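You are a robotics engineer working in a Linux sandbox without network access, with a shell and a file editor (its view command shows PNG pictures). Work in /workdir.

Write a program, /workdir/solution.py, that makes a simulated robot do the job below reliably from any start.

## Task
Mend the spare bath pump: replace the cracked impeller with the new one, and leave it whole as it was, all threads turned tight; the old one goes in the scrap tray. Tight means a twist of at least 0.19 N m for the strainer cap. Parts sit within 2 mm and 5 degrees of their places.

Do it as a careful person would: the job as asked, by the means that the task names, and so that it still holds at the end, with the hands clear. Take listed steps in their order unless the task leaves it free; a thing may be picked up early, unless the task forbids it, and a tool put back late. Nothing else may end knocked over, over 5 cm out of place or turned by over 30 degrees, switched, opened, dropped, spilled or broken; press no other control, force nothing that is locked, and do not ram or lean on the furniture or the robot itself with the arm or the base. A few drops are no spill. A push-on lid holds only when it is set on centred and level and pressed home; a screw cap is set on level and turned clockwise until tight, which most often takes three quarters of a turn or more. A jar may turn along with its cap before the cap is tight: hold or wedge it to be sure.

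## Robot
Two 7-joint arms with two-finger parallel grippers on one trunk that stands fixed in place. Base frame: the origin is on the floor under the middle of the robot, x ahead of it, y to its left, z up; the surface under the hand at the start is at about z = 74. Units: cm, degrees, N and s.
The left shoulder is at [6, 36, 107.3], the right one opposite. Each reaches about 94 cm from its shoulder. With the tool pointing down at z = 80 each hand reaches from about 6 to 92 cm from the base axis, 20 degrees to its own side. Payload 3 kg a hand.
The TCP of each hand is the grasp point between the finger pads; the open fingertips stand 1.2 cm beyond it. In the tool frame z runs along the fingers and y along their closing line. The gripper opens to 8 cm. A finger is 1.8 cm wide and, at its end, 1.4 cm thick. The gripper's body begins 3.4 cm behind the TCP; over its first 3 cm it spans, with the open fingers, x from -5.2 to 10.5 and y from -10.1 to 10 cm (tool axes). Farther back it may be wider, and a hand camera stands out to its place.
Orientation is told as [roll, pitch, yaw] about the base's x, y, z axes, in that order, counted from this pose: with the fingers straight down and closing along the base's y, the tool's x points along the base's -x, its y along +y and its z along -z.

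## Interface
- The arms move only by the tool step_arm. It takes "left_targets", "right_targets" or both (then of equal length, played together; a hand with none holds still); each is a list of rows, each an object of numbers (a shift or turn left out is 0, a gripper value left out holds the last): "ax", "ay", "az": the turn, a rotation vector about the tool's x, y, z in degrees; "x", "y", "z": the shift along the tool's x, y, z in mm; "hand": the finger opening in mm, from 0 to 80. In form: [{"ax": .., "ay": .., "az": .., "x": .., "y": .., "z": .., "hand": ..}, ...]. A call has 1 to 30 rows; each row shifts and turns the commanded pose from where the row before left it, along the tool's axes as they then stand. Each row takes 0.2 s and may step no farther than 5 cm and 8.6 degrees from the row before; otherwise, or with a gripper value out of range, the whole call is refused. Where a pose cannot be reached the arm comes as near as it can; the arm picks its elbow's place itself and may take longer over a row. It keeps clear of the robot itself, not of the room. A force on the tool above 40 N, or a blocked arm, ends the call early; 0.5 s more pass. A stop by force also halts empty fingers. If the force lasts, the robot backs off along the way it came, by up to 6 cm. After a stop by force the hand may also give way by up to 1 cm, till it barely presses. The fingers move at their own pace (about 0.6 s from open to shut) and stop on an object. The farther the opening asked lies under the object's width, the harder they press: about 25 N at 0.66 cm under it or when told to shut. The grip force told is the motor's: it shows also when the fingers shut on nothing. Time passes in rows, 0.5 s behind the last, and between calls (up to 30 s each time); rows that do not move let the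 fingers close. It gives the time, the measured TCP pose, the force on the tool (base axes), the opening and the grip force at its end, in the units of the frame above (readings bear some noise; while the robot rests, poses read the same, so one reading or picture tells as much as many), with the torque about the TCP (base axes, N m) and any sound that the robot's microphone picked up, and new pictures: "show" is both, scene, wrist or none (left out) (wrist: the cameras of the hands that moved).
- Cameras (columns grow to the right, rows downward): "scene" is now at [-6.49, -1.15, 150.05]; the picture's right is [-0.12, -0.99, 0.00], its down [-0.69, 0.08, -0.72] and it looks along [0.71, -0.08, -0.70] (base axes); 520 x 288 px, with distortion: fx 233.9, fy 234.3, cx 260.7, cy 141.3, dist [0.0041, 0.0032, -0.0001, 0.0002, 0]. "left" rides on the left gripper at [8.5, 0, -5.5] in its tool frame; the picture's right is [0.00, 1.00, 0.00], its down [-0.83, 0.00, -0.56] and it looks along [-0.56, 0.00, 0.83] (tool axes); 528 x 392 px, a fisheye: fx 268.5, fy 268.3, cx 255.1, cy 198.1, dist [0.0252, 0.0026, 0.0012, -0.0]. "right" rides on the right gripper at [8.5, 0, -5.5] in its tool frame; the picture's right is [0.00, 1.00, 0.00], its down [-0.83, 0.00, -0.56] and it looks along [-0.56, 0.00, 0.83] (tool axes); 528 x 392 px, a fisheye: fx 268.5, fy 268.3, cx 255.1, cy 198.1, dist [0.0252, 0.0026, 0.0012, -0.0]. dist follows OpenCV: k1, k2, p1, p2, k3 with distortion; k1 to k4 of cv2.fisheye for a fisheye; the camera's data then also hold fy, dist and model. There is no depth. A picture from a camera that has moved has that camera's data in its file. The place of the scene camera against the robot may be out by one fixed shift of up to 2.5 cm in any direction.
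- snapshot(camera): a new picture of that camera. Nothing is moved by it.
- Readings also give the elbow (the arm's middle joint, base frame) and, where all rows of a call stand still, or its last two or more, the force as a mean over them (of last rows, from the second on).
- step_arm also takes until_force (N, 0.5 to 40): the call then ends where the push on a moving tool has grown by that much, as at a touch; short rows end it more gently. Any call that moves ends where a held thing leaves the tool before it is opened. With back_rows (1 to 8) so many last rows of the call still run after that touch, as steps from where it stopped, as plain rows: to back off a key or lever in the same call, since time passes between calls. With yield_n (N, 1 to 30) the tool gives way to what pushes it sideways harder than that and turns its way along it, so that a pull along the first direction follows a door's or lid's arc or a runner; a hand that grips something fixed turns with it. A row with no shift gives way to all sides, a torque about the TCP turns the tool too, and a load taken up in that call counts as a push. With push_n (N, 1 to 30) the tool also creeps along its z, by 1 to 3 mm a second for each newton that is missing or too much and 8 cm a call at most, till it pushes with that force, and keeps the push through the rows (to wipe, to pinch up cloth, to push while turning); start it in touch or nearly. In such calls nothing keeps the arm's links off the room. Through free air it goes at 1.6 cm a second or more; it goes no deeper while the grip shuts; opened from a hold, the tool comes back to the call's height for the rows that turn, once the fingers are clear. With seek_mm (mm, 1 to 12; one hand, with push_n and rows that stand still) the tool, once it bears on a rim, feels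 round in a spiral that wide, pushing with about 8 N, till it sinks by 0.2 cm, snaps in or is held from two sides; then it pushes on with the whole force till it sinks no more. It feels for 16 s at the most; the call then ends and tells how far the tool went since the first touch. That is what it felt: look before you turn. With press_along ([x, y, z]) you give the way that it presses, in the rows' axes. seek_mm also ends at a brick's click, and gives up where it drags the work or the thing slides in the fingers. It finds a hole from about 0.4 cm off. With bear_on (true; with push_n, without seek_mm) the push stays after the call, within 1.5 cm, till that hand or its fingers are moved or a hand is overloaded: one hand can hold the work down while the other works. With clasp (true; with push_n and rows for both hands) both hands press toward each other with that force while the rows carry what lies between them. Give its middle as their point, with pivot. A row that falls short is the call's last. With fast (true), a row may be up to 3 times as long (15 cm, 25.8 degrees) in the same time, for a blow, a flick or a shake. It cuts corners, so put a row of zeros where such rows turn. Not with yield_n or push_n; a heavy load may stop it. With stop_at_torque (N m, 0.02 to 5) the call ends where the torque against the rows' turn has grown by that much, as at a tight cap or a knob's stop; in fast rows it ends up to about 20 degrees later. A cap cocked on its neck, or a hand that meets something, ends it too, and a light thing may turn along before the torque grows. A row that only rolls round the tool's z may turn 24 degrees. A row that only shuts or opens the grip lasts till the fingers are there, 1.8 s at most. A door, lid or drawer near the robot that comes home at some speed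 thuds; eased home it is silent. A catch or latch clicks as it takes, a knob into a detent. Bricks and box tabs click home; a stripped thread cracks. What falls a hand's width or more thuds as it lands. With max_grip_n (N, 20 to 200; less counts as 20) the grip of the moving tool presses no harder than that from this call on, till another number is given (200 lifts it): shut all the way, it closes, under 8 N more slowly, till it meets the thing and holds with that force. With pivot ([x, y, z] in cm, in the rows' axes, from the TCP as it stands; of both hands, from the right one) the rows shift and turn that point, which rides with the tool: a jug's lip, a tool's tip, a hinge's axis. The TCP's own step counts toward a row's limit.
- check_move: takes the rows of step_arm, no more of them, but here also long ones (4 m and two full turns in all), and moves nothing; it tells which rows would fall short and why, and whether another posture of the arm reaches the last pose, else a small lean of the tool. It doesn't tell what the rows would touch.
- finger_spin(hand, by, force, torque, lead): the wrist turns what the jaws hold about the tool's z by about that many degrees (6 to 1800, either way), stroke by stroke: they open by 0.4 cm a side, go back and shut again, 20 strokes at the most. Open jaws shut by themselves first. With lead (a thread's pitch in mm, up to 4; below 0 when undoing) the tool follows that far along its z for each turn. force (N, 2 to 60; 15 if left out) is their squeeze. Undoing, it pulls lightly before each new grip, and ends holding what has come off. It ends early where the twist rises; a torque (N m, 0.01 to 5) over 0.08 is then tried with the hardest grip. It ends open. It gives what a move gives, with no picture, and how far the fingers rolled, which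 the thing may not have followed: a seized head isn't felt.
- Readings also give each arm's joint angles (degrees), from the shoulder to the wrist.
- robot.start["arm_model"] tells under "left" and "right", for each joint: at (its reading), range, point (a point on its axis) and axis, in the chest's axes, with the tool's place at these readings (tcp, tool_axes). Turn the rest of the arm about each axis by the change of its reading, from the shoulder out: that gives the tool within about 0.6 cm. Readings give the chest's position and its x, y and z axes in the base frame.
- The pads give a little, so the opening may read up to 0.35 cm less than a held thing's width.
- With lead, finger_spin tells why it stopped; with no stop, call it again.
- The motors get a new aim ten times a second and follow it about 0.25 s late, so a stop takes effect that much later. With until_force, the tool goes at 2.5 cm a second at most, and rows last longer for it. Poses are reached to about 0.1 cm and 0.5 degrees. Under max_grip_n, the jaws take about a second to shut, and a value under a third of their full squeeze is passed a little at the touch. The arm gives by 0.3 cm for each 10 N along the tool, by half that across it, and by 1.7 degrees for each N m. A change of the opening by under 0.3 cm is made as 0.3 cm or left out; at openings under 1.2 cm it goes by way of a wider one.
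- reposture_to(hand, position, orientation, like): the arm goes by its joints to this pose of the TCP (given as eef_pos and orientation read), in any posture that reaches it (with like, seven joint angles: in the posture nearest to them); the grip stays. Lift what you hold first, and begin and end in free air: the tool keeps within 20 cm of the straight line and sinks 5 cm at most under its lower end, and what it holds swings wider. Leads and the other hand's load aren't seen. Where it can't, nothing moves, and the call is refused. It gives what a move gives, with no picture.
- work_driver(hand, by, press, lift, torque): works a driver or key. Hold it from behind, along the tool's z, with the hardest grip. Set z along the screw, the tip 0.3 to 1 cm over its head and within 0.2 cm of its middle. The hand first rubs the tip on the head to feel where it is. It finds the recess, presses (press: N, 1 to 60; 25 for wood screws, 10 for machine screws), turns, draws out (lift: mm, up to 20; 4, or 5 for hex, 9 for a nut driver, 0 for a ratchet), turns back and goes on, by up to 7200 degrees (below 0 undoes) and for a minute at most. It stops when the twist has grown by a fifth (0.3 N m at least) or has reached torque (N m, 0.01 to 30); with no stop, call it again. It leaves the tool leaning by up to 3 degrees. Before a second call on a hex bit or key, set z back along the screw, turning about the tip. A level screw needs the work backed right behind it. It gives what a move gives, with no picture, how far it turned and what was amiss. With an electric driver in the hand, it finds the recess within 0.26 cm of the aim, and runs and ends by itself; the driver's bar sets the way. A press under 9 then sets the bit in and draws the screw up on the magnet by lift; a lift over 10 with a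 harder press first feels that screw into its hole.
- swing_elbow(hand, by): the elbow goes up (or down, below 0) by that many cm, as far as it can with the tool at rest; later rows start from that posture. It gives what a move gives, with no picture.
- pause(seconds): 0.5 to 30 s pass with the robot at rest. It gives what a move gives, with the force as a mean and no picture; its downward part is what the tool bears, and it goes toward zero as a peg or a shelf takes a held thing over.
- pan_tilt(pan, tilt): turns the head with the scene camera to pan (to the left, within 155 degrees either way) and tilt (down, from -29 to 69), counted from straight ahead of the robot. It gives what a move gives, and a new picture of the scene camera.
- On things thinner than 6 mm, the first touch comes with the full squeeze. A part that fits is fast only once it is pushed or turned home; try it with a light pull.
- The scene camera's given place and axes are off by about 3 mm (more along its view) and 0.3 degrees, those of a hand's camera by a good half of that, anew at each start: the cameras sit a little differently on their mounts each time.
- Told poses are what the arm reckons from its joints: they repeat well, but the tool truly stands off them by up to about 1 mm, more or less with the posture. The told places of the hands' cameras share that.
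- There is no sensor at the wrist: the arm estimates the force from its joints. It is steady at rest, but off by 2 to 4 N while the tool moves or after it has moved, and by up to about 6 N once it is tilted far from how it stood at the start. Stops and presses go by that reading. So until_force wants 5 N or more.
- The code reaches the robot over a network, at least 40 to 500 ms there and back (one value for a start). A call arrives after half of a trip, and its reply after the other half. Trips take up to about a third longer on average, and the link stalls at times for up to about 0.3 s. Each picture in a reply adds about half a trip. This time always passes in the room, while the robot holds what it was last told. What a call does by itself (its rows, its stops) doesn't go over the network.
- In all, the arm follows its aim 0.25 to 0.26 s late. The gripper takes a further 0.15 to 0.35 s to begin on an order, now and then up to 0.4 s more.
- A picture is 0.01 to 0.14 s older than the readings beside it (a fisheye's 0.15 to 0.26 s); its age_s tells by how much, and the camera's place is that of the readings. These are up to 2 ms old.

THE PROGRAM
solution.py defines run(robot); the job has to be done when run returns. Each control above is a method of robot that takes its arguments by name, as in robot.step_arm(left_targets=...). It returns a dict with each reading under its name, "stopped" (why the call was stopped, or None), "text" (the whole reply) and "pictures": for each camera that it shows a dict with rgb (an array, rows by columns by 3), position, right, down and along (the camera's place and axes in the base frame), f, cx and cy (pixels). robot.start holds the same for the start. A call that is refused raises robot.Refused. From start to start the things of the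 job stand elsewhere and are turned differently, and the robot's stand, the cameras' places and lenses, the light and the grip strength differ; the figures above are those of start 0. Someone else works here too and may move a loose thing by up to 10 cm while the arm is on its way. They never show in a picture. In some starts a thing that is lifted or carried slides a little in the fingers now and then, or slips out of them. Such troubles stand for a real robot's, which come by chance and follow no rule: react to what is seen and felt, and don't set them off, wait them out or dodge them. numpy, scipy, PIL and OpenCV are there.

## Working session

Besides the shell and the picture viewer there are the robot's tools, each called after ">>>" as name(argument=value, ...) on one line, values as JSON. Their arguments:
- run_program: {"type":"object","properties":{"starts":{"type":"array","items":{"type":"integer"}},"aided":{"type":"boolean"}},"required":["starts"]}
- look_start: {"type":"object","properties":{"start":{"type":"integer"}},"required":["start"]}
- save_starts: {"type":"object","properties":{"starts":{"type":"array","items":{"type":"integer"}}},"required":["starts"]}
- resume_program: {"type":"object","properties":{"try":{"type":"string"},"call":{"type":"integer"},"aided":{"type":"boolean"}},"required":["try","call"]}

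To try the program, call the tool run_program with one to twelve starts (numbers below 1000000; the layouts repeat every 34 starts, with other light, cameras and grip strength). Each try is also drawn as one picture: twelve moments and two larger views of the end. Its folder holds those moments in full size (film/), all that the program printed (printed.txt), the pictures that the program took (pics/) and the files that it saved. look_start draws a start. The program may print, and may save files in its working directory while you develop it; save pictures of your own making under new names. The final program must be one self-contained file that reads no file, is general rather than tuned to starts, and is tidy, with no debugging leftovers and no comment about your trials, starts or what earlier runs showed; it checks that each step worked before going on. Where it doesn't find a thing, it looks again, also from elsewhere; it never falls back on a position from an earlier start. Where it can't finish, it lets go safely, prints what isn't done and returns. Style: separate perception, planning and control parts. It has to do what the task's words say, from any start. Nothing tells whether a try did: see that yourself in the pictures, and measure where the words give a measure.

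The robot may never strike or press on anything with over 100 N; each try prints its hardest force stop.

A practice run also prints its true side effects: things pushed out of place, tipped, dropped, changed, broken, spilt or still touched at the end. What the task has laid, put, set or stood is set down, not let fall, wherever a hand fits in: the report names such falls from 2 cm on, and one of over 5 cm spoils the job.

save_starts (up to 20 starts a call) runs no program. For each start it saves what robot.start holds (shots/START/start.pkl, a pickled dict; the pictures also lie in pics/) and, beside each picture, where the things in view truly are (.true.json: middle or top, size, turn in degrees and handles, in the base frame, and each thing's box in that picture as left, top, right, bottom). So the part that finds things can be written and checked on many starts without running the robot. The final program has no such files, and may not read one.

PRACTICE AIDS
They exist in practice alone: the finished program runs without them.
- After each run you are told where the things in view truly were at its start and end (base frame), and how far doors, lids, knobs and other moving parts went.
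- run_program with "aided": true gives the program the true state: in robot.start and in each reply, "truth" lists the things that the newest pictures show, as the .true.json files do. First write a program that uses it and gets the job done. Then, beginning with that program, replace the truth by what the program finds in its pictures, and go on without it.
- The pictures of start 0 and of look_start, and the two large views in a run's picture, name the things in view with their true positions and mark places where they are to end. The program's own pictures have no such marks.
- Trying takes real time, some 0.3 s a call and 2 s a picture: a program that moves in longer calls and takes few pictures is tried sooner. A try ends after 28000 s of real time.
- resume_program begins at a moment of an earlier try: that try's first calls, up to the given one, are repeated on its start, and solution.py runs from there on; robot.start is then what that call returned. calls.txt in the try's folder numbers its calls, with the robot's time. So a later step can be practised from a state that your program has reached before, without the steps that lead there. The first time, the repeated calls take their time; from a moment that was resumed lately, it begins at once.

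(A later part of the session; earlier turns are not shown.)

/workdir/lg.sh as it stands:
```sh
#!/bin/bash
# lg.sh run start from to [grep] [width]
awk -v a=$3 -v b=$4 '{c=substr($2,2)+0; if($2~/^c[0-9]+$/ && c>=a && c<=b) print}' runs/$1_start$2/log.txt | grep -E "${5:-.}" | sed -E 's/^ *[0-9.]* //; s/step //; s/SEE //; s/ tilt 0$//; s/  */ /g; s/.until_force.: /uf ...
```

>>> run_program(starts=[131,111,102,103,104,105,106,107,108,109,110,112], aided=false)

```text
start 131: the program ran to its end; ended at 737 s after 403 calls; force stops 0; side effects: none; picture: runs/036_start131/film.png
truly, at the start (base frame, cm): spare bath pump middle [68.6, 2.3, 78.1], turned 80.0 degrees; new impeller middle [77.2, 25.9, 75.9], turned 106.0 degrees; pump filter middle [69.7, 2.1, 83.8], turned 80.0 degrees; strainer cap middle [69.7, 2.1, 83.3], turned 80.0 degrees; pump scrap top [71.2, -17.8, 74.4], turned 85.0 degrees; spare bath pump leaflet middle [44.6, 1.4, 87.3], turned 78.0 degrees; spares dish middle [77.2, 25.9, 74.8], turned 106.0 degrees; yellow t-shirt middle [47.2, 41.6, 77.2], its own corners (two of the hem, then the upper outer ends) [[55.1, 42.0, 74.1], [47.9, 41.2, 74.1], [42.3, 51.4, 74.1], [52.7, 33.9, 74.1]], the middle of its top edge [38.8, 43.8, 74.5], 20% lying open; blue shorts middle [48.1, -39.6, 77.4], its own corners (two of the hem, then the upper outer ends) [[52.7, -40.6, 74.1], [51.8, -27.7, 74.1], [41.4, -27.8, 74.5], [38.8, -42.6, 74.2]], the middle of its top edge [46.1, -32.0, 74.1], 18% lying open; scrap tray middle [71.2, -17.8, 74.8], turned 85.0 degrees
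truly, at the end (base frame, cm): spare bath pump middle [68.8, 2.3, 78.1], turned 81.0 degrees; pump filter middle [69.7, 2.2, 83.8], turned 80.0 degrees; strainer cap middle [69.8, 2.1, 83.3], turned 80.0 degrees; cracked impeller middle [70.8, -18.0, 75.9], turned -150.0 degrees; pump scrap top [71.2, -17.8, 74.4], turned 85.0 degrees; blue shorts middle [48.1, -39.6, 77.4], its own corners (two of the hem, then the upper outer ends) [[52.7, -40.6, 74.1], [51.8, -27.7, 74.1], [41.4, -27.8, 74.5], [38.8, -42.6, 74.2]], the middle of its top edge [46.1, -32.0, 74.1], 18% lying open; yellow t-shirt middle [47.2, 41.6, 77.2], its own corners (two of the hem, then the upper outer ends) [[55.1, 42.0, 74.1], [47.9, 41.2, 74.1], [42.3, 51.4, 74.1], [52.7, 33.9, 74.1]], the middle of its top edge [38.8, 43.8, 74.5], 20% lying open
the cap is home and bore a twist of 0.43 N m
The pump is mended.
t=737 real=1660

start 111: the program ran to its end; ended at 634 s after 400 calls; force stops 0; side effects: none; picture: runs/036_start111/film.png
truly, at the start (base frame, cm): spare bath pump middle [74.7, 13.5, 78.1], turned 24.0 degrees; new impeller middle [70.7, 29.8, 75.9], turned 100.0 degrees; pump filter middle [75.1, 12.6, 83.8], turned 24.0 degrees; strainer cap middle [75.1, 12.6, 83.3], turned 24.0 degrees; pump scrap top [68.2, -16.6, 74.4], turned 79.0 degrees; spare bath pump leaflet middle [41.2, 6.6, 87.3], turned 101.0 degrees; scrap tray middle [68.2, -16.6, 74.8], turned 79.0 degrees; blue shorts middle [43.1, -34.6, 77.4], its own corners (two of the hem, then the upper outer ends) [[47.7, -35.6, 74.1], [46.8, -22.6, 74.1], [36.4, -22.7, 74.5], [33.8, -37.6, 74.2]], the middle of its top edge [41.1, -27.0, 74.1], 18% lying open; yellow t-shirt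 middle [42.2, 46.6, 77.2], its own corners (two of the hem, then the upper outer ends) [[50.1, 47.0, 74.1], [42.9, 46.2, 74.1], [37.3, 56.4, 74.1], [47.7, 38.9, 74.1]], the middle of its top edge [33.8, 48.8, 74.5], 20% lying open; spares dish middle [70.7, 29.8, 74.8], turned 100.0 degrees
truly, at the end (base frame, cm): spare bath pump middle [74.8, 13.4, 78.1], turned 26.0 degrees; pump filter middle [75.3, 12.5, 83.8], turned 51.0 degrees; strainer cap middle [75.3, 12.5, 83.3], turned 28.0 degrees; cracked impeller middle [68.1, -16.8, 75.9], turned 15.0 degrees; pump scrap top [68.2, -16.6, 74.4], turned 79.0 degrees; blue shorts middle [43.1, -34.6, 77.4], its own corners (two of the hem, then the upper outer ends) [[47.7, -35.6, 74.1], [46.8, -22.6, 74.1], [36.4, -22.7, 74.5], [33.8, -37.6, 74.2]], the middle of its top edge [41.1, -27.0, 74.1], 18% lying open; yellow t-shirt middle [42.2, 46.6, 77.2], its own corners (two of the hem, then the upper outer ends) [[50.1, 47.0, 74.1], [42.9, 46.2, 74.1], [37.3, 56.4, 74.1], [47.7, 38.9, 74.1]], the middle of its top edge [33.8, 48.8, 74.5], 20% lying open; spares dish middle [70.7, 29.8, 74.8], turned 100.0 degrees
the cap is home and bore a twist of 0.51 N m
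The pump is mended.
t=634 real=1536

start 102: the program ran to its end; ended at 758 s after 427 calls; force stops 0; side effects: none; picture: runs/036_start102/film.png
truly, at the start (base frame, cm): spare bath pump middle [65.2, -7.9, 78.1], turned 65.0 degrees; new impeller middle [71.1, 15.0, 75.9], turned 93.0 degrees; pump filter middle [66.1, -8.3, 83.8], turned 65.0 degrees; strainer cap middle [66.1, -8.3, 83.3], turned 65.0 degrees; pump scrap top [64.4, -40.1, 74.4], turned 85.0 degrees; spare bath pump leaflet middle [41.8, -11.4, 87.3], turned 77.0 degrees; spares dish middle [71.1, 15.0, 74.8], turned 93.0 degrees; yellow t-shirt middle [42.2, 26.6, 77.2], its own corners (two of the hem, then the upper outer ends) [[50.1, 27.0, 74.1], [42.9, 26.2, 74.1], [37.3, 36.4, 74.1], [47.7, 18.9, 74.1]], the middle of its top edge [33.8, 28.8, 74.5], 20% lying open; scrap tray middle [64.4, -40.1, 74.8], turned 85.0 degrees
truly, at the end (base frame, cm): spare bath pump middle [65.1, -8.1, 78.1], turned 68.0 degrees; pump filter middle [66.1, -8.5, 83.8], turned 69.0 degrees; strainer cap middle [66.1, -8.5, 83.3], turned 127.0 degrees; cracked impeller middle [64.4, -40.8, 75.9], turned 59.0 degrees; pump scrap top [64.4, -40.1, 74.4], turned 85.0 degrees; yellow t-shirt middle [42.2, 26.6, 77.2], its own corners (two of the hem, then the upper outer ends) [[50.1, 27.0, 74.1], [42.9, 26.2, 74.1], [37.3, 36.4, 74.1], [47.7, 18.9, 74.1]], the middle of its top edge [33.8, 28.8, 74.5], 20% lying open; blue shorts middle [43.2, -54.6, 77.4], its own corners (two of the hem, then the upper outer ends) [[47.7, -55.6, 74.1], [46.8, -42.6, 74.1], [36.4, -42.7, 74.5], [33.8, -57.6, 74.2]], the middle of its top edge [41.1, -47.0, 74.1], 18% lying open;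 scrap tray middle [64.4, -40.1, 74.8], turned 85.0 degrees; spare bath pump leaflet middle [41.8, -11.4, 87.3], turned 77.0 degrees
the cover slipped from the fingers
the cap is home and bore a twist of 0.48 N m
The pump is mended.
t=758 real=1711

start 103: the program ran to its end; ended at 755 s after 431 calls; force stops 0; side effects: none; picture: runs/036_start103/film.png
truly, at the start (base frame, cm): spare bath pump middle [74.2, -4.2, 78.1], turned 78.0 degrees; new impeller middle [81.9, 27.8, 75.9], turned 111.0 degrees; pump filter middle [75.2, -4.5, 83.8], turned 78.0 degrees; strainer cap middle [75.2, -4.5, 83.3], turned 78.0 degrees; pump scrap top [73.0, -23.9, 74.4], turned 111.0 degrees; blue shorts middle [53.1, -39.5, 77.4], its own corners (two of the hem, then the upper outer ends) [[57.7, -40.6, 74.1], [56.8, -27.6, 74.1], [46.4, -27.7, 74.5], [43.8, -42.5, 74.2]], the middle of its top edge [51.1, -32.0, 74.1], 18% lying open; yellow t-shirt middle [52.2, 41.6, 77.2], its own corners (two of the hem, then the upper outer ends) [[60.1, 42.0, 74.1], [52.9, 41.2, 74.1], [47.3, 51.4, 74.1], [57.7, 33.9, 74.1]], the middle of its top edge [43.8, 43.8, 74.5], 20% lying open; spare bath pump leaflet middle [50.0, 3.2, 87.3], turned 89.0 degrees; scrap tray middle [73.0, -23.9, 74.8], turned 111.0 degrees; spares dish middle [81.9, 27.8, 74.8], turned 111.0 degrees
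truly, at the end (base frame, cm): spare bath pump middle [74.3, -4.2, 78.1], turned 79.0 degrees; pump filter middle [75.4, -4.4, 83.8], turned 67.0 degrees; strainer cap middle [75.3, -4.4, 83.3], turned 83.0 degrees; cracked impeller middle [72.8, -23.7, 75.9], turned 119.0 degrees; pump scrap top [73.0, -23.9, 74.4], turned 111.0 degrees; blue shorts middle [53.1, -39.5, 77.4], its own corners (two of the hem, then the upper outer ends) [[57.7, -40.6, 74.1], [56.8, -27.6, 74.1], [46.4, -27.7, 74.5], [43.8, -42.5, 74.2]], the middle of its top edge [51.1, -32.0, 74.1], 18% lying open; yellow t-shirt middle [52.2, 41.6, 77.2], its own corners (two of the hem, then the upper outer ends) [[60.1, 42.0, 74.1], [52.9, 41.2, 74.1], [47.3, 51.4, 74.1], [57.7, 33.9, 74.1]], the middle of its top edge [43.8, 43.8, 74.5], 20% lying open
the cap is home and bore a twist of 0.42 N m
The pump is mended.
t=755 real=1748

start 104: the program ran to its end; ended at 689 s after 394 calls; force stops 0; side effects: none; picture: runs/036_start104/film.png
truly, at the start (base frame, cm): spare bath pump middle [72.3, 5.9, 78.1], turned 104.0 degrees; new impeller middle [68.9, 31.7, 75.9], turned 90.0 degrees; pump filter middle [73.4, 6.2, 83.8], turned 104.0 degrees; strainer cap middle [73.4, 6.2, 83.3], turned 104.0 degrees; pump scrap top [69.0, -18.1, 74.4], turned 84.0 degrees; spare bath pump leaflet middle [42.7, 3.7, 87.3], turned 105.0 degrees; scrap tray middle [69.0, -18.1, 74.8], turned 84.0 degrees; blue shorts middle [43.1, -39.6, 77.4], its own corners (two of the hem, then the upper outer ends) [[47.7, -40.6, 74.1], [46.8, -27.6, 74.1], [36.4, -27.7, 74.5], [33.8, -42.6, 74.2]], the middle of its top edge [41.1, -32.0, 74.1], 18% lying open; yellow t-shirt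 middle [42.2, 41.6, 77.2], its own corners (two of the hem, then the upper outer ends) [[50.1, 42.0, 74.1], [42.9, 41.2, 74.1], [37.3, 51.4, 74.1], [47.7, 33.9, 74.1]], the middle of its top edge [33.8, 43.8, 74.5], 20% lying open; spares dish middle [68.9, 31.7, 74.8], turned 90.0 degrees
truly, at the end (base frame, cm): spare bath pump middle [72.6, 5.7, 78.1], turned 105.0 degrees; pump filter middle [73.6, 6.0, 83.8], turned 113.0 degrees; strainer cap middle [73.6, 6.0, 83.3], turned 106.0 degrees; cracked impeller middle [69.1, -18.4, 75.9], turned 17.0 degrees; pump scrap top [69.0, -18.1, 74.4], turned 84.0 degrees; blue shorts middle [43.1, -39.6, 77.4], its own corners (two of the hem, then the upper outer ends) [[47.7, -40.6, 74.1], [46.8, -27.6, 74.1], [36.4, -27.7, 74.5], [33.8, -42.6, 74.2]], the middle of its top edge [41.1, -32.0, 74.1], 18% lying open; yellow t-shirt middle [42.2, 41.6, 77.2], its own corners (two of the hem, then the upper outer ends) [[50.1, 42.0, 74.1], [42.9, 41.2, 74.1], [37.3, 51.4, 74.1], [47.7, 33.9, 74.1]], the middle of its top edge [33.8, 43.8, 74.5], 20% lying open; spares dish middle [68.9, 31.7, 74.8], turned 90.0 degrees
the cap is home and bore a twist of 0.42 N m
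The pump is mended.
t=689 real=1551

start 105: the program ran to its end; ended at 714 s after 408 calls; force stops 0; side effects: none; picture: runs/036_start105/film.png
truly, at the start (base frame, cm): spare bath pump middle [72.5, -6.1, 78.1], turned 113.0 degrees; new impeller middle [67.7, 26.6, 75.9], turned 109.0 degrees; pump filter middle [73.4, -5.7, 83.8], turned 113.0 degrees; strainer cap middle [73.4, -5.7, 83.3], turned 113.0 degrees; pump scrap top [62.2, -24.7, 74.4], turned 87.0 degrees; blue shorts middle [43.1, -39.6, 77.4], its own corners (two of the hem, then the upper outer ends) [[47.7, -40.6, 74.1], [46.8, -27.6, 74.1], [36.4, -27.7, 74.5], [33.8, -42.6, 74.2]], the middle of its top edge [41.1, -32.0, 74.1], 18% lying open; scrap tray middle [62.2, -24.7, 74.8], turned 87.0 degrees; spare bath pump leaflet middle [38.8, 3.3, 87.3], turned 97.0 degrees; spares dish middle [67.7, 26.6, 74.8], turned 109.0 degrees; yellow t-shirt middle [42.2, 41.6, 77.2], its own corners (two of the hem, then the upper outer ends) [[50.1, 42.0, 74.1], [42.9, 41.2, 74.1], [37.3, 51.4, 74.1], [47.7, 33.9, 74.1]], the middle of its top edge [33.8, 43.8, 74.5], 20% lying open
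truly, at the end (base frame, cm): spare bath pump middle [72.5, -6.0, 78.1], turned 113.0 degrees; pump filter middle [73.5, -5.6, 83.8], turned 103.0 degrees; strainer cap middle [73.5, -5.6, 83.3], turned -176.0 degrees; cracked impeller middle [62.1, -24.9, 75.9], turned -151.0 degrees; pump scrap top [62.2, -24.7, 74.4], turned 87.0 degrees; blue shorts middle [43.1, -39.6, 77.4], its own corners (two of the hem, then the upper outer ends) [[47.7, -40.6, 74.1], [46.8, -27.6, 74.1], [36.4, -27.7, 74.5], [33.8, -42.6, 74.2]], the middle of its top edge [41.1, -32.0, 74.1], 18% lying open; yellow t-shirt middle [42.2, 41.6, 77.2], its own corners (two of the hem, then the upper outer ends) [[50.1, 42.0, 74.1], [42.9, 41.2, 74.1], [37.3, 51.4, 74.1], [47.7, 33.9, 74.1]], the middle of its top edge [33.8, 43.8, 74.5], 20% lying open; scrap tray middle [62.2, -24.7, 74.8], turned 87.0 degrees; spares dish middle [67.7, 26.6, 74.8], turned 109.0 degrees
the new impeller slipped from the fingers
the cap is home and bore a twist of 0.42 N m
The pump is mended.
t=714 real=1587

start 106: the program ran to its end; ended at 742 s after 400 calls; force stops 0; side effects: none; picture: runs/036_start106/film.png
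truly, at the start (base frame, cm): spare bath pump middle [78.7, -5.4, 78.1], turned 90.0 degrees; new impeller middle [64.8, 18.4, 75.9], turned 80.0 degrees; pump filter middle [79.8, -5.4, 83.8], turned 90.0 degrees; strainer cap middle [79.8, -5.4, 83.3], turned 90.0 degrees; pump scrap top [65.0, -34.7, 74.4], turned 63.0 degrees; scrap tray middle [65.0, -34.7, 74.8], turned 63.0 degrees; blue shorts middle [43.1, -49.6, 77.4], its own corners (two of the hem, then the upper outer ends) [[47.7, -50.6, 74.1], [46.8, -37.7, 74.1], [36.4, -37.8, 74.5], [33.8, -52.6, 74.2]], the middle of its top edge [41.1, -42.0, 74.1], 18% lying open; spares dish middle [64.8, 18.4, 74.8], turned 80.0 degrees; yellow t-shirt middle [42.2, 31.6, 77.2], its own corners (two of the hem, then the upper outer ends) [[50.1, 32.0, 74.1], [42.9, 31.2, 74.1], [37.3, 41.4, 74.1], [47.7, 23.9, 74.1]], the middle of its top edge [33.8, 33.8, 74.5], 20% lying open; spare bath pump leaflet middle [40.6, -8.2, 87.3], turned 96.0 degrees
truly, at the end (base frame, cm): spare bath pump middle [78.8, -5.6, 78.1], turned 89.0 degrees; pump filter middle [79.8, -5.6, 83.8], turned 90.0 degrees; strainer cap middle [79.9, -5.6, 83.3], turned 144.0 degrees; cracked impeller middle [64.8, -34.9, 75.9], turned -150.0 degrees; pump scrap top [65.0, -34.7, 74.4], turned 63.0 degrees; yellow t-shirt middle [42.2, 31.6, 77.2], its own corners (two of the hem, then the upper outer ends) [[50.1, 32.0, 74.1], [42.9, 31.2, 74.1], [37.3, 41.4, 74.1], [47.7, 23.9, 74.1]], the middle of its top edge [33.8, 33.8, 74.5], 20% lying open; blue shorts middle [43.1, -49.6, 77.4], its own corners (two of the hem, then the upper outer ends) [[47.7, -50.6, 74.1], [46.8, -37.7, 74.1], [36.4, -37.8, 74.5], [33.8, -52.6,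 74.2]], the middle of its top edge [41.1, -42.0, 74.1], 18% lying open; scrap tray middle [65.0, -34.7, 74.8], turned 63.0 degrees
the cap is home and bore a twist of 0.47 N m
The pump is mended.
t=742 real=1689

start 107: the program ran to its end; ended at 745 s after 474 calls; force stops 0; side effects: none; picture: runs/036_start107/film.png
truly, at the start (base frame, cm): spare bath pump middle [74.4, 12.3, 78.1], turned 95.0 degrees; new impeller middle [81.4, 24.9, 75.9], turned 97.0 degrees; pump filter middle [75.5, 12.4, 83.8], turned 95.0 degrees; strainer cap middle [75.5, 12.4, 83.3], turned 95.0 degrees; pump scrap top [72.3, -21.0, 74.4], turned 112.0 degrees; yellow t-shirt middle [52.2, 41.6, 77.2], its own corners (two of the hem, then the upper outer ends) [[60.1, 42.0, 74.1], [52.9, 41.2, 74.1], [47.3, 51.4, 74.1], [57.7, 33.9, 74.1]], the middle of its top edge [43.8, 43.8, 74.5], 20% lying open; spare bath pump leaflet middle [49.4, 2.0, 87.3], turned 92.0 degrees; scrap tray middle [72.3, -21.0, 74.8], turned 112.0 degrees; blue shorts middle [53.1, -39.5, 77.4], its own corners (two of the hem, then the upper outer ends) [[57.7, -40.6, 74.1], [56.8, -27.6, 74.1], [46.4, -27.7, 74.5], [43.8, -42.5, 74.2]], the middle of its top edge [51.1, -32.0, 74.1], 18% lying open; spares dish middle [81.4, 24.9, 74.8], turned 97.0 degrees
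truly, at the end (base frame, cm): spare bath pump middle [74.5, 12.4, 78.1], turned 99.0 degrees; pump filter middle [75.4, 12.5, 83.8], turned 101.0 degrees; strainer cap middle [75.5, 12.6, 83.3], turned 171.0 degrees; cracked impeller middle [72.1, -21.0, 75.9], turned 79.0 degrees; pump scrap top [72.3, -21.0, 74.4], turned 112.0 degrees; yellow t-shirt middle [52.2, 41.6, 77.2], its own corners (two of the hem, then the upper outer ends) [[60.1, 42.0, 74.1], [52.9, 41.2, 74.1], [47.3, 51.4, 74.1], [57.7, 33.9, 74.1]], the middle of its top edge [43.8, 43.8, 74.5], 20% lying open; blue shorts middle [53.1, -39.5, 77.4], its own corners (two of the hem, then the upper outer ends) [[57.7, -40.6, 74.1], [56.8, -27.6, 74.1], [46.4, -27.7, 74.5], [43.8, -42.5, 74.2]], the middle of its top edge [51.1, -32.0, 74.1], 18% lying open
the cap is home and bore a twist of 0.41 N m
The pump is mended.
t=745 real=1756

start 108: the program ran to its end; ended at 773 s after 433 calls; force stops 0; side effects: none; picture: runs/036_start108/film.png
truly, at the start (base frame, cm): spare bath pump middle [64.5, 10.8, 78.1], turned 101.0 degrees; new impeller middle [67.9, 32.4, 75.9], turned 82.0 degrees; pump filter middle [65.6, 11.0, 83.8], turned 101.0 degrees; strainer cap middle [65.6, 11.0, 83.3], turned 101.0 degrees; pump scrap top [74.2, -15.9, 74.4], turned 119.0 degrees; spare bath pump leaflet middle [47.9, 5.3, 87.3], turned 87.0 degrees; yellow t-shirt middle [47.2, 46.6, 77.2], its own corners (two of the hem, then the upper outer ends) [[55.1, 47.0, 74.1], [47.9, 46.2, 74.1], [42.3, 56.4, 74.1], [52.7, 38.9, 74.1]], the middle of its top edge [38.8, 48.8, 74.5], 20% lying open; scrap tray middle [74.2, -15.9, 74.8], turned 119.0 degrees; spares dish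 middle [67.9, 32.4, 74.8], turned 82.0 degrees; blue shorts middle [48.1, -34.6, 77.4], its own corners (two of the hem, then the upper outer ends) [[52.7, -35.6, 74.1], [51.8, -22.7, 74.1], [41.4, -22.8, 74.5], [38.8, -37.6, 74.2]], the middle of its top edge [46.1, -27.0, 74.1], 18% lying open
truly, at the end (base frame, cm): spare bath pump middle [64.3, 10.4, 78.1], turned 103.0 degrees; pump filter middle [65.3, 10.7, 83.8], turned 103.0 degrees; strainer cap middle [65.4, 10.7, 83.3], turned 162.0 degrees; cracked impeller middle [74.0, -16.0, 75.9], turned -27.0 degrees; pump scrap top [74.2, -15.9, 74.4], turned 119.0 degrees; blue shorts middle [48.1, -34.6, 77.4], its own corners (two of the hem, then the upper outer ends) [[52.7, -35.6, 74.1], [51.8, -22.7, 74.1], [41.4, -22.8, 74.5], [38.8, -37.6, 74.2]], the middle of its top edge [46.1, -27.0, 74.1], 18% lying open; yellow t-shirt middle [47.2, 46.6, 77.2], its own corners (two of the hem, then the upper outer ends) [[55.1, 47.0, 74.1], [47.9, 46.2, 74.1], [42.3, 56.4, 74.1], [52.7, 38.9, 74.1]], the middle of its top edge [38.8, 48.8, 74.5], 20% lying open; spares dish middle [67.9, 32.4, 74.8], turned 82.0 degrees
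the cap is home and bore a twist of 0.74 N m
The pump is mended.
t=773 real=1826

start 109: the program ran to its end; ended at 695 s after 403 calls; force stops 0; side effects: none; picture: runs/036_start109/film.png
truly, at the start (base frame, cm): spare bath pump middle [49.9, -9.3, 78.1], turned -122.0 degrees; new impeller middle [72.5, -20.0, 75.9], turned -85.0 degrees; pump cover middle [49.0, -8.8, 82.9], turned -122.0 degrees; pump filter middle [49.0, -8.8, 83.8], turned -122.0 degrees; strainer cap middle [49.0, -8.8, 83.3], turned -122.0 degrees; pump scrap top [65.5, 23.8, 74.4], turned -63.0 degrees; scrap tray middle [65.5, 23.8, 74.8], turned -63.0 degrees; spares dish middle [72.5, -20.0, 74.8], turned -85.0 degrees; spare bath pump leaflet middle [95.1, 6.0, 87.3], turned -97.0 degrees
truly, at the end (base frame, cm): spare bath pump middle [49.9, -9.2, 78.1], turned -121.0 degrees; pump cover middle [49.1, -8.7, 82.9], turned -128.0 degrees; pump filter middle [49.0, -8.7, 83.8], turned -134.0 degrees; strainer cap middle [49.0, -8.7, 83.3], turned -59.0 degrees; cracked impeller middle [65.5, 23.5, 75.9], turned 154.0 degrees; pump scrap top [65.5, 23.8, 74.4], turned -63.0 degrees; scrap tray middle [65.5, 23.8, 74.8], turned -63.0 degrees
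the cap is home and bore a twist of 0.42 N m
The pump is mended.
t=695 real=1593

start 110: the program ran to its end; ended at 690 s after 408 calls; force stops 0; side effects: none; picture: runs/036_start110/film.png
truly, at the start (base frame, cm): spare bath pump middle [76.0, -2.9, 78.1], turned 58.0 degrees; new impeller middle [70.1, 16.1, 75.9], turned 123.0 degrees; pump filter middle [76.9, -3.4, 83.8], turned 58.0 degrees; strainer cap middle [76.9, -3.4, 83.3], turned 58.0 degrees; pump scrap top [72.1, -32.4, 74.4], turned 80.0 degrees; spares dish middle [70.1, 16.1, 74.8], turned 123.0 degrees; yellow t-shirt middle [47.2, 31.6, 77.2], its own corners (two of the hem, then the upper outer ends) [[55.1, 32.0, 74.1], [47.9, 31.2, 74.1], [42.3, 41.4, 74.1], [52.7, 23.9, 74.1]], the middle of its top edge [38.8, 33.8, 74.5], 20% lying open; spare bath pump leaflet middle [43.4, -7.3, 87.3], turned 93.0 degrees; blue shorts middle [48.1, -49.6, 77.4], its own corners (two of the hem, then the upper outer ends) [[52.7, -50.6, 74.1], [51.8, -37.7, 74.1], [41.4, -37.8, 74.5], [38.8, -52.6, 74.2]], the middle of its top edge [46.1, -42.0, 74.1], 18% lying open; scrap tray middle [72.1, -32.4, 74.8], turned 80.0 degrees
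truly, at the end (base frame, cm): spare bath pump middle [75.7, -3.4, 78.1], turned 60.0 degrees; pump filter middle [76.6, -3.9, 83.8], turned 59.0 degrees; strainer cap middle [76.7, -3.9, 83.3], turned 62.0 degrees; cracked impeller middle [72.0, -32.4, 75.9], turned -1.0 degrees; pump scrap top [72.1, -32.4, 74.4], turned 80.0 degrees; yellow t-shirt middle [47.2, 31.6, 77.2], its own corners (two of the hem, then the upper outer ends) [[55.1, 32.0, 74.1], [47.9, 31.2, 74.1], [42.3, 41.4, 74.1], [52.7, 23.9, 74.1]], the middle of its top edge [38.8, 33.8, 74.5], 20% lying open; blue shorts middle [48.1, -49.6, 77.4], its own corners (two of the hem, then the upper outer ends) [[52.7, -50.6, 74.1], [51.8, -37.7, 74.1], [41.4, -37.8, 74.5], [38.8, -52.6, 74.2]], the middle of its top edge [46.1, -42.0, 74.1], 18% lying open; scrap tray middle [72.1, -32.4, 74.8], turned 80.0 degrees; spare bath pump leaflet middle [43.4, -7.3, 87.3], turned 93.0 degrees
the cap is home and bore a twist of 0.43 N m
The pump is mended.
t=690 real=1608

start 112: the program ran to its end; ended at 337 s after 238 calls; force stops 0; side effects: none; picture: runs/036_start112/film.png
truly, at the start (base frame, cm): spare bath pump middle [77.0, 11.6, 78.1], turned 108.0 degrees; new impeller middle [80.7, 25.6, 75.9], turned 103.0 degrees; pump filter middle [78.0, 11.9, 83.8], turned 108.0 degrees; strainer cap middle [78.0, 11.9, 83.3], turned 108.0 degrees; pump scrap top [79.3, -20.4, 74.4], turned 88.0 degrees; spare bath pump leaflet middle [50.6, 3.3, 87.3], turned 76.0 degrees; yellow t-shirt middle [52.2, 41.6, 77.2], its own corners (two of the hem, then the upper outer ends) [[60.1, 42.0, 74.1], [52.9, 41.2, 74.1], [47.3, 51.4, 74.1], [57.7, 33.9, 74.1]], the middle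 of its top edge [43.8, 43.8, 74.5], 20% lying open; scrap tray middle [79.3, -20.4, 74.8], turned 88.0 degrees; blue shorts middle [53.1, -39.5, 77.4], its own corners (two of the hem, then the upper outer ends) [[57.7, -40.6, 74.1], [56.8, -27.6, 74.1], [46.4, -27.7, 74.5], [43.8, -42.5, 74.2]], the middle of its top edge [51.1, -32.0, 74.1], 18% lying open; spares dish middle [80.7, 25.6, 74.8], turned 103.0 degrees
truly, at the end (base frame, cm): spare bath pump middle [74.1, 10.8, 78.1], turned 4.0 degrees; new impeller middle [80.7, 25.6, 75.9], turned 103.0 degrees; pump cover middle [66.1, 26.0, 75.3], turned -46.0 degrees; pump filter middle [66.1, 26.0, 76.2], turned -46.0 degrees; strainer cap middle [72.1, 35.9, 76.3], turned 164.0 degrees; cracked impeller middle [74.2, 9.8, 82.1], turned -5.0 degrees; pump scrap top [79.3, -20.4, 74.4], turned 88.0 degrees; blue shorts middle [53.1, -39.5, 77.4], its own corners (two of the hem, then the upper outer ends) [[57.7, -40.6, 74.1], [56.8, -27.6, 74.1], [46.4, -27.7, 74.5], [43.8, -42.5, 74.2]], the middle of its top edge [51.1, -32.0, 74.1], 18% lying open; yellow t-shirt middle [52.2, 41.6, 77.2], its own corners (two of the hem, then the upper outer ends) [[60.1, 42.0, 74.1], [52.9, 41.2, 74.1], [47.3, 51.4, 74.1], [57.7, 33.9, 74.1]], the middle of its top edge [43.8, 43.8, 74.5], 20% lying open
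Stopped: the cover could not be taken out. Not done: take the cracked impeller out; fit the new impeller, the cover and the filter; turn the strainer cap tight; leave the cracked impeller in the scrap tray and the pump in its place.
t=337 real=758
```

```bash
cd /workdir && grep -n "take_out" runs/036_start112/log.txt | head -1; grep -E "take_out.*(filter|cover)" runs/036_start112/log.txt | head -3 | cut -c1-100; ./lg.sh 036 112 160 240 '.' 200 | grep -E "filter|cover" | head -70
```

```text
129: 211.9 c131 step l take_out/lift:strainer_cap 7   [74.18, 9.81, 91.91] F [-0.1, -0.5, -2.9] Tz -0.02 -0.01 w 5.65 33.9 j4 97.6  
 224.4 c140 step l take_out/grasp_in_pump:filter 1  68.0 [72.06, 35.94, 82.8] F [0.5, -1.6, -2.3] Tz
 226.4 c141 step l take_out/grasp_in_pump/sight/travel:filter 7   [74.06, 9.81, 89.82] F [-1.1, -0.8
 227.2 c142 repo l take_out/grasp_in_pump/sight/travel:filter 0   [74.26, 9.8, 89.79] F [-1.2, -0.7,
c160 repo l take_out/grasp_in_pump/sight/travel:cover 0 [74.17, 9.82, 89.83] F [-0.6, 0.3, -3.0] Tz 0.01 -0.02 w 4.75 0.0 
c161 v023 take_out/grasp_in_pump/sight:cover cover foot 81.60 [73.89 9.43] fit 0.07 off [-0.35 -0.37]
c163 l take_out/grasp_in_pump/grasp:cover 1 [74.26, 9.81, 89.69] F [-1.0, -0.1, -1.9] Tz 0.1 -0.03 w 4.75 0.0 
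c164 l take_out/grasp_in_pump/grasp:cover 11 {uf8.0} [74.26, 9.85, 84.11] F [0.4, -2.0, -1.6] Tz 0.0 -0.03 w 4.75 0.1 
c165 l take_out/grasp_in_pump/grasp:cover 1 0.0 [74.26, 9.82, 84.13] F [-0.1, -0.9, -2.2] Tz -0.08 -0.06 w 1.07 34.1 
c166 l take_out/grasp_in_pump/grasp:cover 1 48.0 [74.26, 9.82, 84.12] F [0.2, -0.5, -2.6] Tz -0.09 -0.04 w 4.78 0.0 
c167 l take_out/grasp_in_pump/grasp:cover 2 [74.2, 9.8, 89.59] F [-0.6, 0.5, -1.6] Tz 0.11 0.02 w 4.78 0.0 
c168 l take_out/grasp_askew:cover 1 80.0 [74.21, 9.79, 89.63] F [-0.3, 0.1, -1.2] Tz 0.04 0.03 w 7.97 0.1 
c169 l take_out/grasp_askew/on_pump/sight/travel:cover 1 [74.19, 9.78, 89.77] F [0.1, 0.1, -1.4] Tz -0.09 0.04 w 7.97 0.1 
c170 repo l take_out/grasp_askew/on_pump/sight/travel:cover 0 [74.2, 9.77, 89.78] F [0.1, 0.2, -1.4] Tz -0.1 0.03 w 7.97 0.1 
c171 v025 take_out/grasp_askew/on_pump/sight:cover cover foot 81.60 [74.21 9.75] fit 0.07 off [-0.03 -0.05]
c173 l take_out/grasp_askew/travel:cover 4 [73.89, 9.16, 90.38] F [-0.9, -2.2, -1.1] Tz -0.02 0.04 w 7.97 0.1 
c174 repo l take_out/grasp_askew/travel:cover 0 [73.88, 9.05, 90.39] F [-0.3, -1.9, -1.7] Tz 0.0 0.05 w 7.97 0.0 
c175 l take_out/grasp_askew:cover 11 {uf8.0} [73.91, 9.05, 84.89] F [-0.2, 0.1, -1.2] Tz -0.01 0.04 w 7.97 0.1 
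c176 l take_out/grasp_askew:cover 1 0.0 [73.98, 9.07, 85.02] F [0.2, -2.2, 0.2] Tz 0.13 0.01 w 0.0 26.8 
c177 l take_out/grasp_askew:cover 1 80.0 [73.83, 9.1, 84.85] F [-0.4, -0.3, -2.0] Tz 0.28 -0.03 w 7.97 0.0 
c178 l take_out/grasp_askew:cover 2 [73.85, 9.1, 90.34] F [0.5, -0.8, -0.9] Tz -0.01 -0.06 w 7.97 0.1 
c179 l take_out/on_pump/sight/travel:cover 4 [74.18, 9.82, 89.81] F [-1.0, -0.1, -0.3] Tz 0.06 -0.06 w 7.97 0.1 
c180 repo l take_out/on_pump/sight/travel:cover 0 [74.19, 9.87, 89.8] F [-1.1, -0.3, -0.7] Tz 0.05 -0.06 w 7.97 0.0 
c181 v027 take_out/on_pump/sight:cover cover foot 81.60 [74.28 9.69] fit 0.06 off [0.04 -0.11]
c183 v029 take_out/grasp_askew/on_pump/sight:cover cover foot 81.60 [74.23 9.74] fit 0.08 off [-0. -0.06]
c185 l take_out/grasp_askew/travel:cover 4 [73.81, 9.16, 90.36] F [-0.2, 0.0, -2.1] Tz -0.07 -0.06 w 7.97 0.0 
c186 repo l take_out/grasp_askew/travel:cover 0 [73.83, 9.12, 90.39] F [-0.2, 0.3, -2.2] Tz 0.1 -0.03 w 7.97 0.1 
c187 l take_out/grasp_askew:cover 11 {uf8.0} [73.84, 9.15, 84.81] F [-0.3, -0.2, -1.6] Tz -0.13 -0.05 w 7.97 0.0 
c188 l take_out/grasp_askew:cover 1 0.0 [73.82, 9.13, 84.85] F [-0.7, -0.7, -2.0] Tz -0.15 -0.02 w 0.0 26.5 
c189 l take_out/grasp_askew:cover 1 80.0 [73.82, 9.13, 84.85] F [-0.7, -0.6, -2.0] Tz -0.15 -0.04 w 7.97 0.1 
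c190 l take_out/grasp_askew:cover 2 [73.81, 9.07, 90.31] F [-1.7, 0.5, -1.0] Tz 0.2 -0.03 w 7.97 0.1 
c191 l take_out/on_pump/sight/travel:cover 4 [74.23, 9.91, 89.77] F [-0.1, -0.9, -0.9] Tz 0.09 -0.02 w 7.97 0.0 
c192 repo l take_out/on_pump/sight/travel:cover 0 [74.23, 9.79, 89.78] F [0.0, -0.8, -0.9] Tz 0.02 0.0 w 7.97 0.0 
c193 v031 take_out/on_pump/sight:cover cover foot 81.60 [74.27 9.72] fit 0.07 off [0.03 -0.08]
c195 l take_out/grasp_in_pump:cover 1 48.0 [74.23, 9.8, 89.78] F [0.0, -0.7, -0.9] Tz 0.03 -0.01 w 4.78 0.0 
c196 v033 take_out/grasp_in_pump/sight:cover cover foot 81.60 [73.89 9.47] fit 0.06 off [-0.35 -0.33]
c198 l take_out/grasp_in_pump/grasp:cover 1 [74.2, 9.78, 89.66] F [-0.7, -0.9, -1.2] Tz 0.13 -0.02 w 4.78 0.1 
c199 l take_out/grasp_in_pump/grasp:cover 11 {uf8.0} [74.25, 9.8, 84.11] F [-0.2, -0.3, -2.0] Tz -0.12 -0.02 w 4.78 0.0 
c200 l take_out/grasp_in_pump/grasp:cover 1 0.0 [74.24, 9.8, 84.11] F [-0.3, -0.4, -2.1] Tz -0.11 -0.04 w 1.05 33.9 
c201 l take_out/grasp_in_pump/grasp:cover 1 48.0 [74.24, 9.8, 84.1] F [-0.3, -0.3, -2.1] Tz -0.12 -0.01 w 4.75 0.1 
c202 l take_out/grasp_in_pump/grasp:cover 2 [74.23, 9.82, 89.64] F [0.2, 0.0, -0.8] Tz 0.15 -0.08 w 4.75 0.1 
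c203 l take_out/grasp_askew:cover 1 80.0 [74.22, 9.81, 89.65] F [-0.2, 0.0, -0.7] Tz 0.22 -0.08 w 7.95 0.1 
c204 l take_out/grasp_askew/on_pump/sight/travel:cover 1 [74.22, 9.81, 89.77] F [0.2, -0.3, -0.7] Tz 0.11 -0.04 w 7.95 0.0 
c205 repo l take_out/grasp_askew/on_pump/sight/travel:cover 0 [74.23, 9.8, 89.77] F [0.2, -0.4, -0.6] Tz 0.11 -0.07 w 7.95 0.1 
c206 v035 take_out/grasp_askew/on_pump/sight:cover cover foot 81.60 [74.26 9.69] fit 0.06 off [0.02 -0.11]
c208 l take_out/grasp_askew/travel:cover 4 [73.9, 9.16, 90.41] F [0.4, -1.1, -1.3] Tz -0.26 -0.09 w 7.95 0.0 
c209 repo l take_out/grasp_askew/travel:cover 0 [73.9, 9.14, 90.32] F [0.0, -0.9, -1.3] Tz -0.09 -0.06 w 7.95 0.1 
c210 l take_out/grasp_askew:cover 11 {uf8.0} [73.93, 9.17, 84.85] F [-0.2, -0.1, -0.7] Tz -0.02 -0.07 w 7.95 0.1 
c211 l take_out/grasp_askew:cover 1 0.0 [73.91, 9.09, 85.02] F [-0.8, -0.8, 0.7] Tz 0.01 -0.03 w 0.0 26.1 
c212 l take_out/grasp_askew:cover 1 80.0 [73.89, 9.07, 84.83] F [-0.3, -0.6, -2.2] Tz 0.12 -0.13 w 7.95 0.0 
c213 l take_out/grasp_askew:cover 2 [73.86, 9.12, 90.27] F [-1.2, 0.5, -1.7] Tz -0.01 -0.13 w 7.95 0.0 
c214 l take_out/on_pump/sight/travel:cover 4 [74.25, 9.85, 89.75] F [-0.3, -0.9, -1.2] Tz 0.04 -0.08 w 7.95 0.0 
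c215 repo l take_out/on_pump/sight/travel:cover 0 [74.25, 9.77, 89.78] F [-0.7, -0.8, -1.0] Tz -0.14 -0.1 w 7.95 0.1 
c216 v037 take_out/on_pump/sight:cover cover foot 81.60 [73.91 9.48] fit 0.06 off [-0.32 -0.32]
c218 v039 take_out/grasp_askew/on_pump/sight:cover cover foot 81.60 [74.29 9.72] fit 0.06 off [0.05 -0.08]
c220 l take_out/grasp_askew/travel:cover 4 [73.92, 9.04, 90.4] F [0.3, 0.7, -2.0] Tz 0.02 -0.09 w 7.95 0.0 
c221 repo l take_out/grasp_askew/travel:cover 0 [73.93, 9.05, 90.38] F [0.4, 0.7, -2.2] Tz -0.01 -0.06 w 7.95 0.1 
c222 l take_out/grasp_askew:cover 11 {uf8.0} [73.92, 9.03, 84.84] F [-0.7, 0.3, -1.3] Tz -0.02 -0.08 w 7.95 0.1 
c223 l take_out/grasp_askew:cover 1 0.0 [73.93, 9.02, 84.89] F [-1.1, -0.3, -1.2] Tz 0.07 -0.1 w 0.0 26.1 
c224 l take_out/grasp_askew:cover 1 80.0 [73.93, 9.03, 84.87] F [-0.7, 0.0, -1.7] Tz 0.07 -0.09 w 8.0 0.0 
c225 l take_out/grasp_askew:cover 2 [73.89, 9.03, 90.33] F [0.2, -1.0, -3.0] Tz -0.14 -0.08 w 8.0 0.0 
c226 l take_out/on_pump/sight/travel:cover 4 [74.24, 9.85, 89.82] F [-0.7, -0.2, -1.3] Tz 0.08 -0.11 w 8.0 0.1 
c227 repo l take_out/on_pump/sight/travel:cover 0 [74.24, 9.84, 89.81] F [-0.8, -0.1, -1.4] Tz 0.11 -0.08 w 8.0 0.0 
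c228 v041 take_out/on_pump/sight:cover cover foot 81.60 [73.93 9.41] fit 0.06 off [-0.31 -0.39]
```

View /workdir/runs/036_start112/film.png

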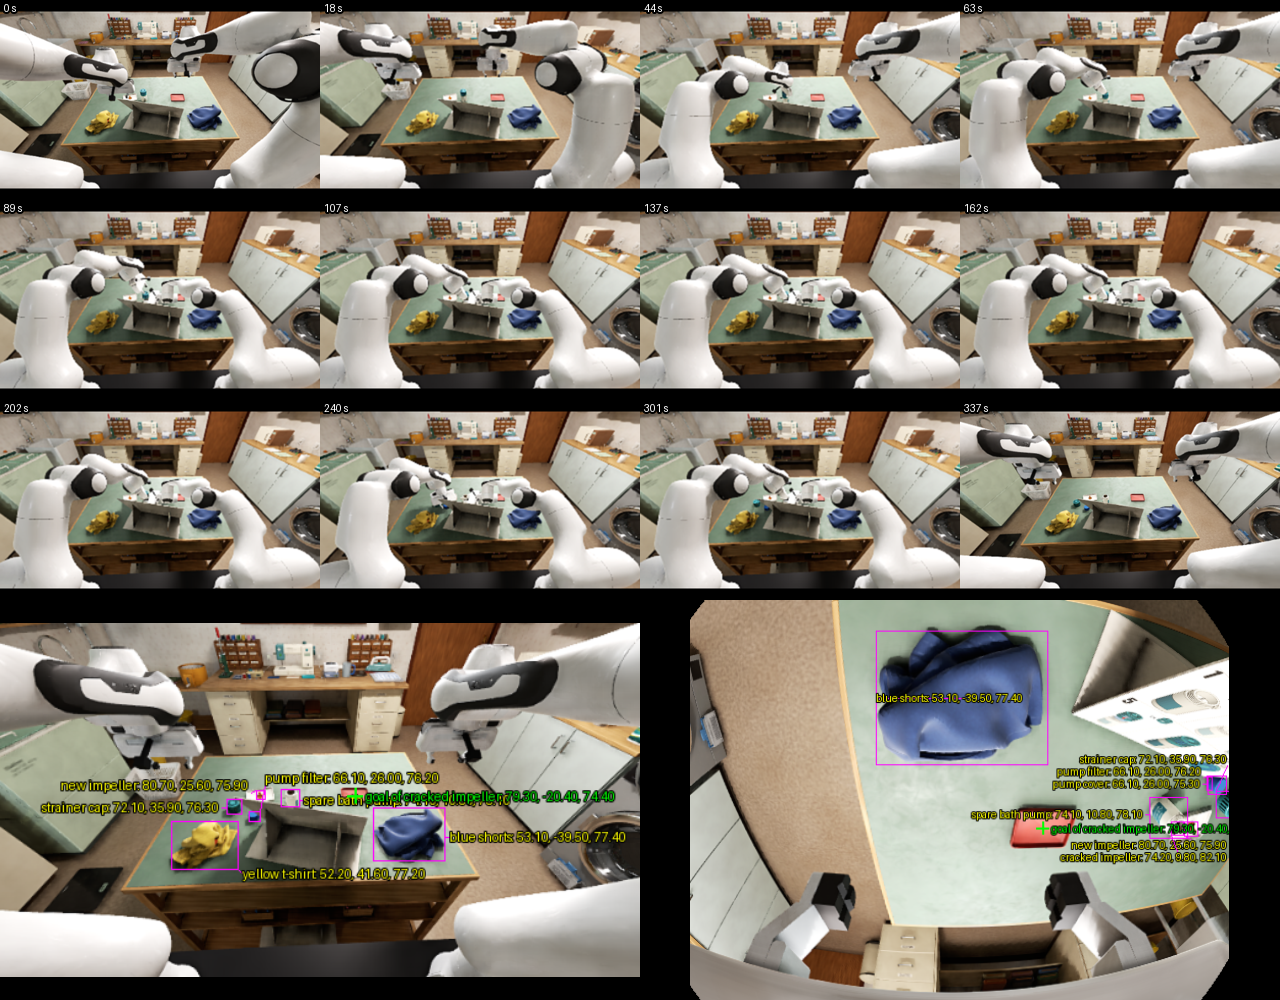

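```bash
cd /workdir && ./lg.sh 036 112 140 160 '.' 200; grep -n "find_height" runs/036_start112/log.txt | head; echo; for s in 102 103 104 105 106 107 108 109 110 111 131; do echo $s $(grep -A1 -E "grasp_in_pump/grasp:filter 1[0-9] " runs/036_start$s/log.txt | sed -E 's/.*:filter//; s/j4.*//; s/Tz [-0-9.]* [-0-9.]*//; s/\{[^}]*\}//' | tr '\n' ' '); done
```

```text
c140 l take_out/grasp_in_pump:filter 1 68.0 [72.06, 35.94, 82.8] F [0.5, -1.6, -2.3] Tz -0.05 -0.01 w 6.85 0.0 
c141 l take_out/grasp_in_pump/sight/travel:filter 7 [74.06, 9.81, 89.82] F [-1.1, -0.8, -1.1] Tz 0.15 -0.05 w 6.85 0.1 
c142 repo l take_out/grasp_in_pump/sight/travel:filter 0 [74.26, 9.8, 89.79] F [-1.2, -0.7, -2.1] Tz -0.04 -0.01 w 6.85 0.1 
c143 v020 take_out/grasp_in_pump/sight:filter filter foot 82.50 [74.14 9.76] fit 0.46 off [-0.09 -0.04]
c144 CALC find_height (82.50172514147087, 0.5068646669387817)
c145 l take_out/grasp_in_pump/grasp:filter 1 [74.16, 9.79, 89.82] F [-0.8, -0.6, -2.2] Tz -0.03 -0.03 w 6.85 0.0 
c146 l take_out/grasp_in_pump/grasp:filter 11 {uf8.0} [74.14, 9.79, 84.3] F [0.2, -0.7, -1.4] Tz -0.04 -0.06 w 6.85 0.0 
c147 l take_out/grasp_in_pump/grasp:filter 1 0.0 [74.16, 9.76, 84.39] F [-0.3, -0.5, -1.7] Tz -0.02 -0.03 w 4.35 33.7 
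c148 l take_out/lift:filter 6 [74.17, 9.74, 89.49] F [-0.4, -1.2, -3.6] Tz 0.05 -0.05 w 4.35 34.2 
c149 l take_out/put_aside/stand/travel:filter 8 [66.07, 25.95, 89.52] F [0.5, 0.0, -2.4] Tz 0.03 -0.03 w 4.35 33.7 
c150 repo l take_out/put_aside/stand/travel:filter 0 [66.1, 25.98, 89.52] F [0.5, 0.1, -2.5] Tz 0.05 -0.01 w 4.35 33.9 
c151 l take_out/put_aside/stand/travel:filter 5 [66.15, 25.94, 78.9] F [-0.7, -0.4, -2.0] Tz -0.09 -0.04 w 4.35 33.7 
c152 repo l take_out/put_aside/stand/travel:filter 0 [66.15, 26.0, 78.87] F [-0.6, 0.7, -3.4] Tz 0.1 -0.03 w 4.35 34.0 
c153 l take_out/put_aside/stand/lower:filter 12 {uf5.0} [66.12, 26.02, 76.77] F [-1.4, -1.2, -0.6] Tz 0.04 -0.03 w 4.35 34.4 STOP row 9 the force on the tool changed by as much as was asked
c154 l take_out/put_aside/stand/lower:filter 5 {uf8.0} [66.17, 26.01, 76.77] F [-0.7, -0.4, -1.1] Tz 0.09 -0.05 w 4.35 34.8 STOP row 3 the force on the tool changed by as much as was asked
c155 l take_out/put_aside/stand:filter 1 68.0 [66.17, 26.01, 76.77] F [-0.8, -0.5, -1.4] Tz 0.1 -0.09 w 6.75 0.2 
c156 l take_out/put_aside/stand:filter 2 [66.04, 25.98, 81.3] F [-0.8, 0.0, -2.0] Tz 0.13 -0.05 w 6.75 0.1 
c157 v022 take_out/put_aside/stand/spot:filter filter foot 74.00 [66.34 26.18] fit 0.40 off [0.21 0.2 ]
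c158 l take_out/grasp_in_pump:cover 1 48.0 [66.07, 25.97, 81.35] F [-0.8, -0.2, -2.1] Tz 0.13 -0.02 w 4.75 0.1 
c159 l take_out/grasp_in_pump/sight/travel:cover 7 [74.2, 9.79, 89.81] F [-1.6, -1.1, -2.0] Tz 0.04 -0.07 w 4.75 0.1 
c160 repo l take_out/grasp_in_pump/sight/travel:cover 0 [74.17, 9.82, 89.83] F [-0.6, 0.3, -3.0] Tz 0.01 -0.02 w 4.75 0.0 
63:  89.4 c65 CALC find_height (73.96886167829871, 0.31901201605796814)
142: 227.2 c144 CALC find_height (82.50172514147087, 0.5068646669387817)
160: 250.1 c162 CALC find_height (81.03964378887008, 0.09096508473157883)
195: 285.0 c197 CALC find_height (81.1161968977247, 0.08187498897314072)

102 11 [63.85, -10.37, 84.37] F [0.6, -0.5, 0.7] w 6.8 0.1 1 0.0 [63.85, -10.36, 84.36] F [0.6, -0.4, 0.5] w 4.43 39.8
103 11 [71.13, 3.74, 84.32] F [2.1, -1.5, -0.7] w 6.78 0.0 1 0.0 [71.13, 3.74, 84.34] F [2.1, -1.2, -0.4] w 4.43 27.1
104 11 [73.43, 6.23, 84.32] F [1.8, -1.4, 1.1] w 6.79 0.0 1 0.0 [73.46, 6.21, 84.36] F [2.1, -1.5, 0.7] w 4.38 24.5
105 11 [73.1, -5.25, 84.4] F [0.6, -0.2, -0.7] w 6.8 0.0 1 0.0 [73.1, -5.25, 84.37] F [0.7, -0.1, -0.9] w 4.46 23.4
106 11 [73.52, -7.37, 84.37] F [-0.8, 0.7, 0.7] w 6.81 0.1 1 0.0 [73.52, -7.38, 84.33] F [-0.8, 0.8, 0.6] w 4.35 35.2
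107 11 [71.05, 4.39, 84.33] F [0.5, -0.3, -0.6] w 6.8 0.1 1 0.0 [71.14, 4.42, 84.35] F [1.6, -1.2, -0.2] w 4.43 43.3
108 11 [69.43, 8.55, 84.37] F [-0.3, 1.1, -1.3] w 6.78 0.1 1 0.0 [69.43, 8.56, 84.37] F [-0.5, 1.0, -1.7] w 4.35 40.6
109 11 [48.82, -8.62, 84.37] F [0.2, -1.5, 1.1] w 6.8 0.1 1 0.0 [48.85, -8.62, 84.38] F [0.3, -1.9, 0.4] w 4.35 38.7
110 11 [71.2, -1.5, 84.33] F [-0.6, -1.9, 1.1] w 6.82 0.0 1 0.0 [71.21, -1.55, 84.35] F [-0.8, -1.5, 0.6] w 4.35 39.9
111 11 [73.28, 10.7, 84.33] F [0.9, 0.1, -0.1] w 6.82 0.1 1 0.0 [73.27, 10.71, 84.31] F [1.0, 0.1, -0.1] w 4.37 29.9
131 11 [69.42, 2.0, 84.38] F [-1.1, -0.9, 0.1] w 6.84 0.1 1 0.0 [69.42, 1.99, 84.39] F [-1.1, -0.8, 0.2] w 4.44 29.4
```

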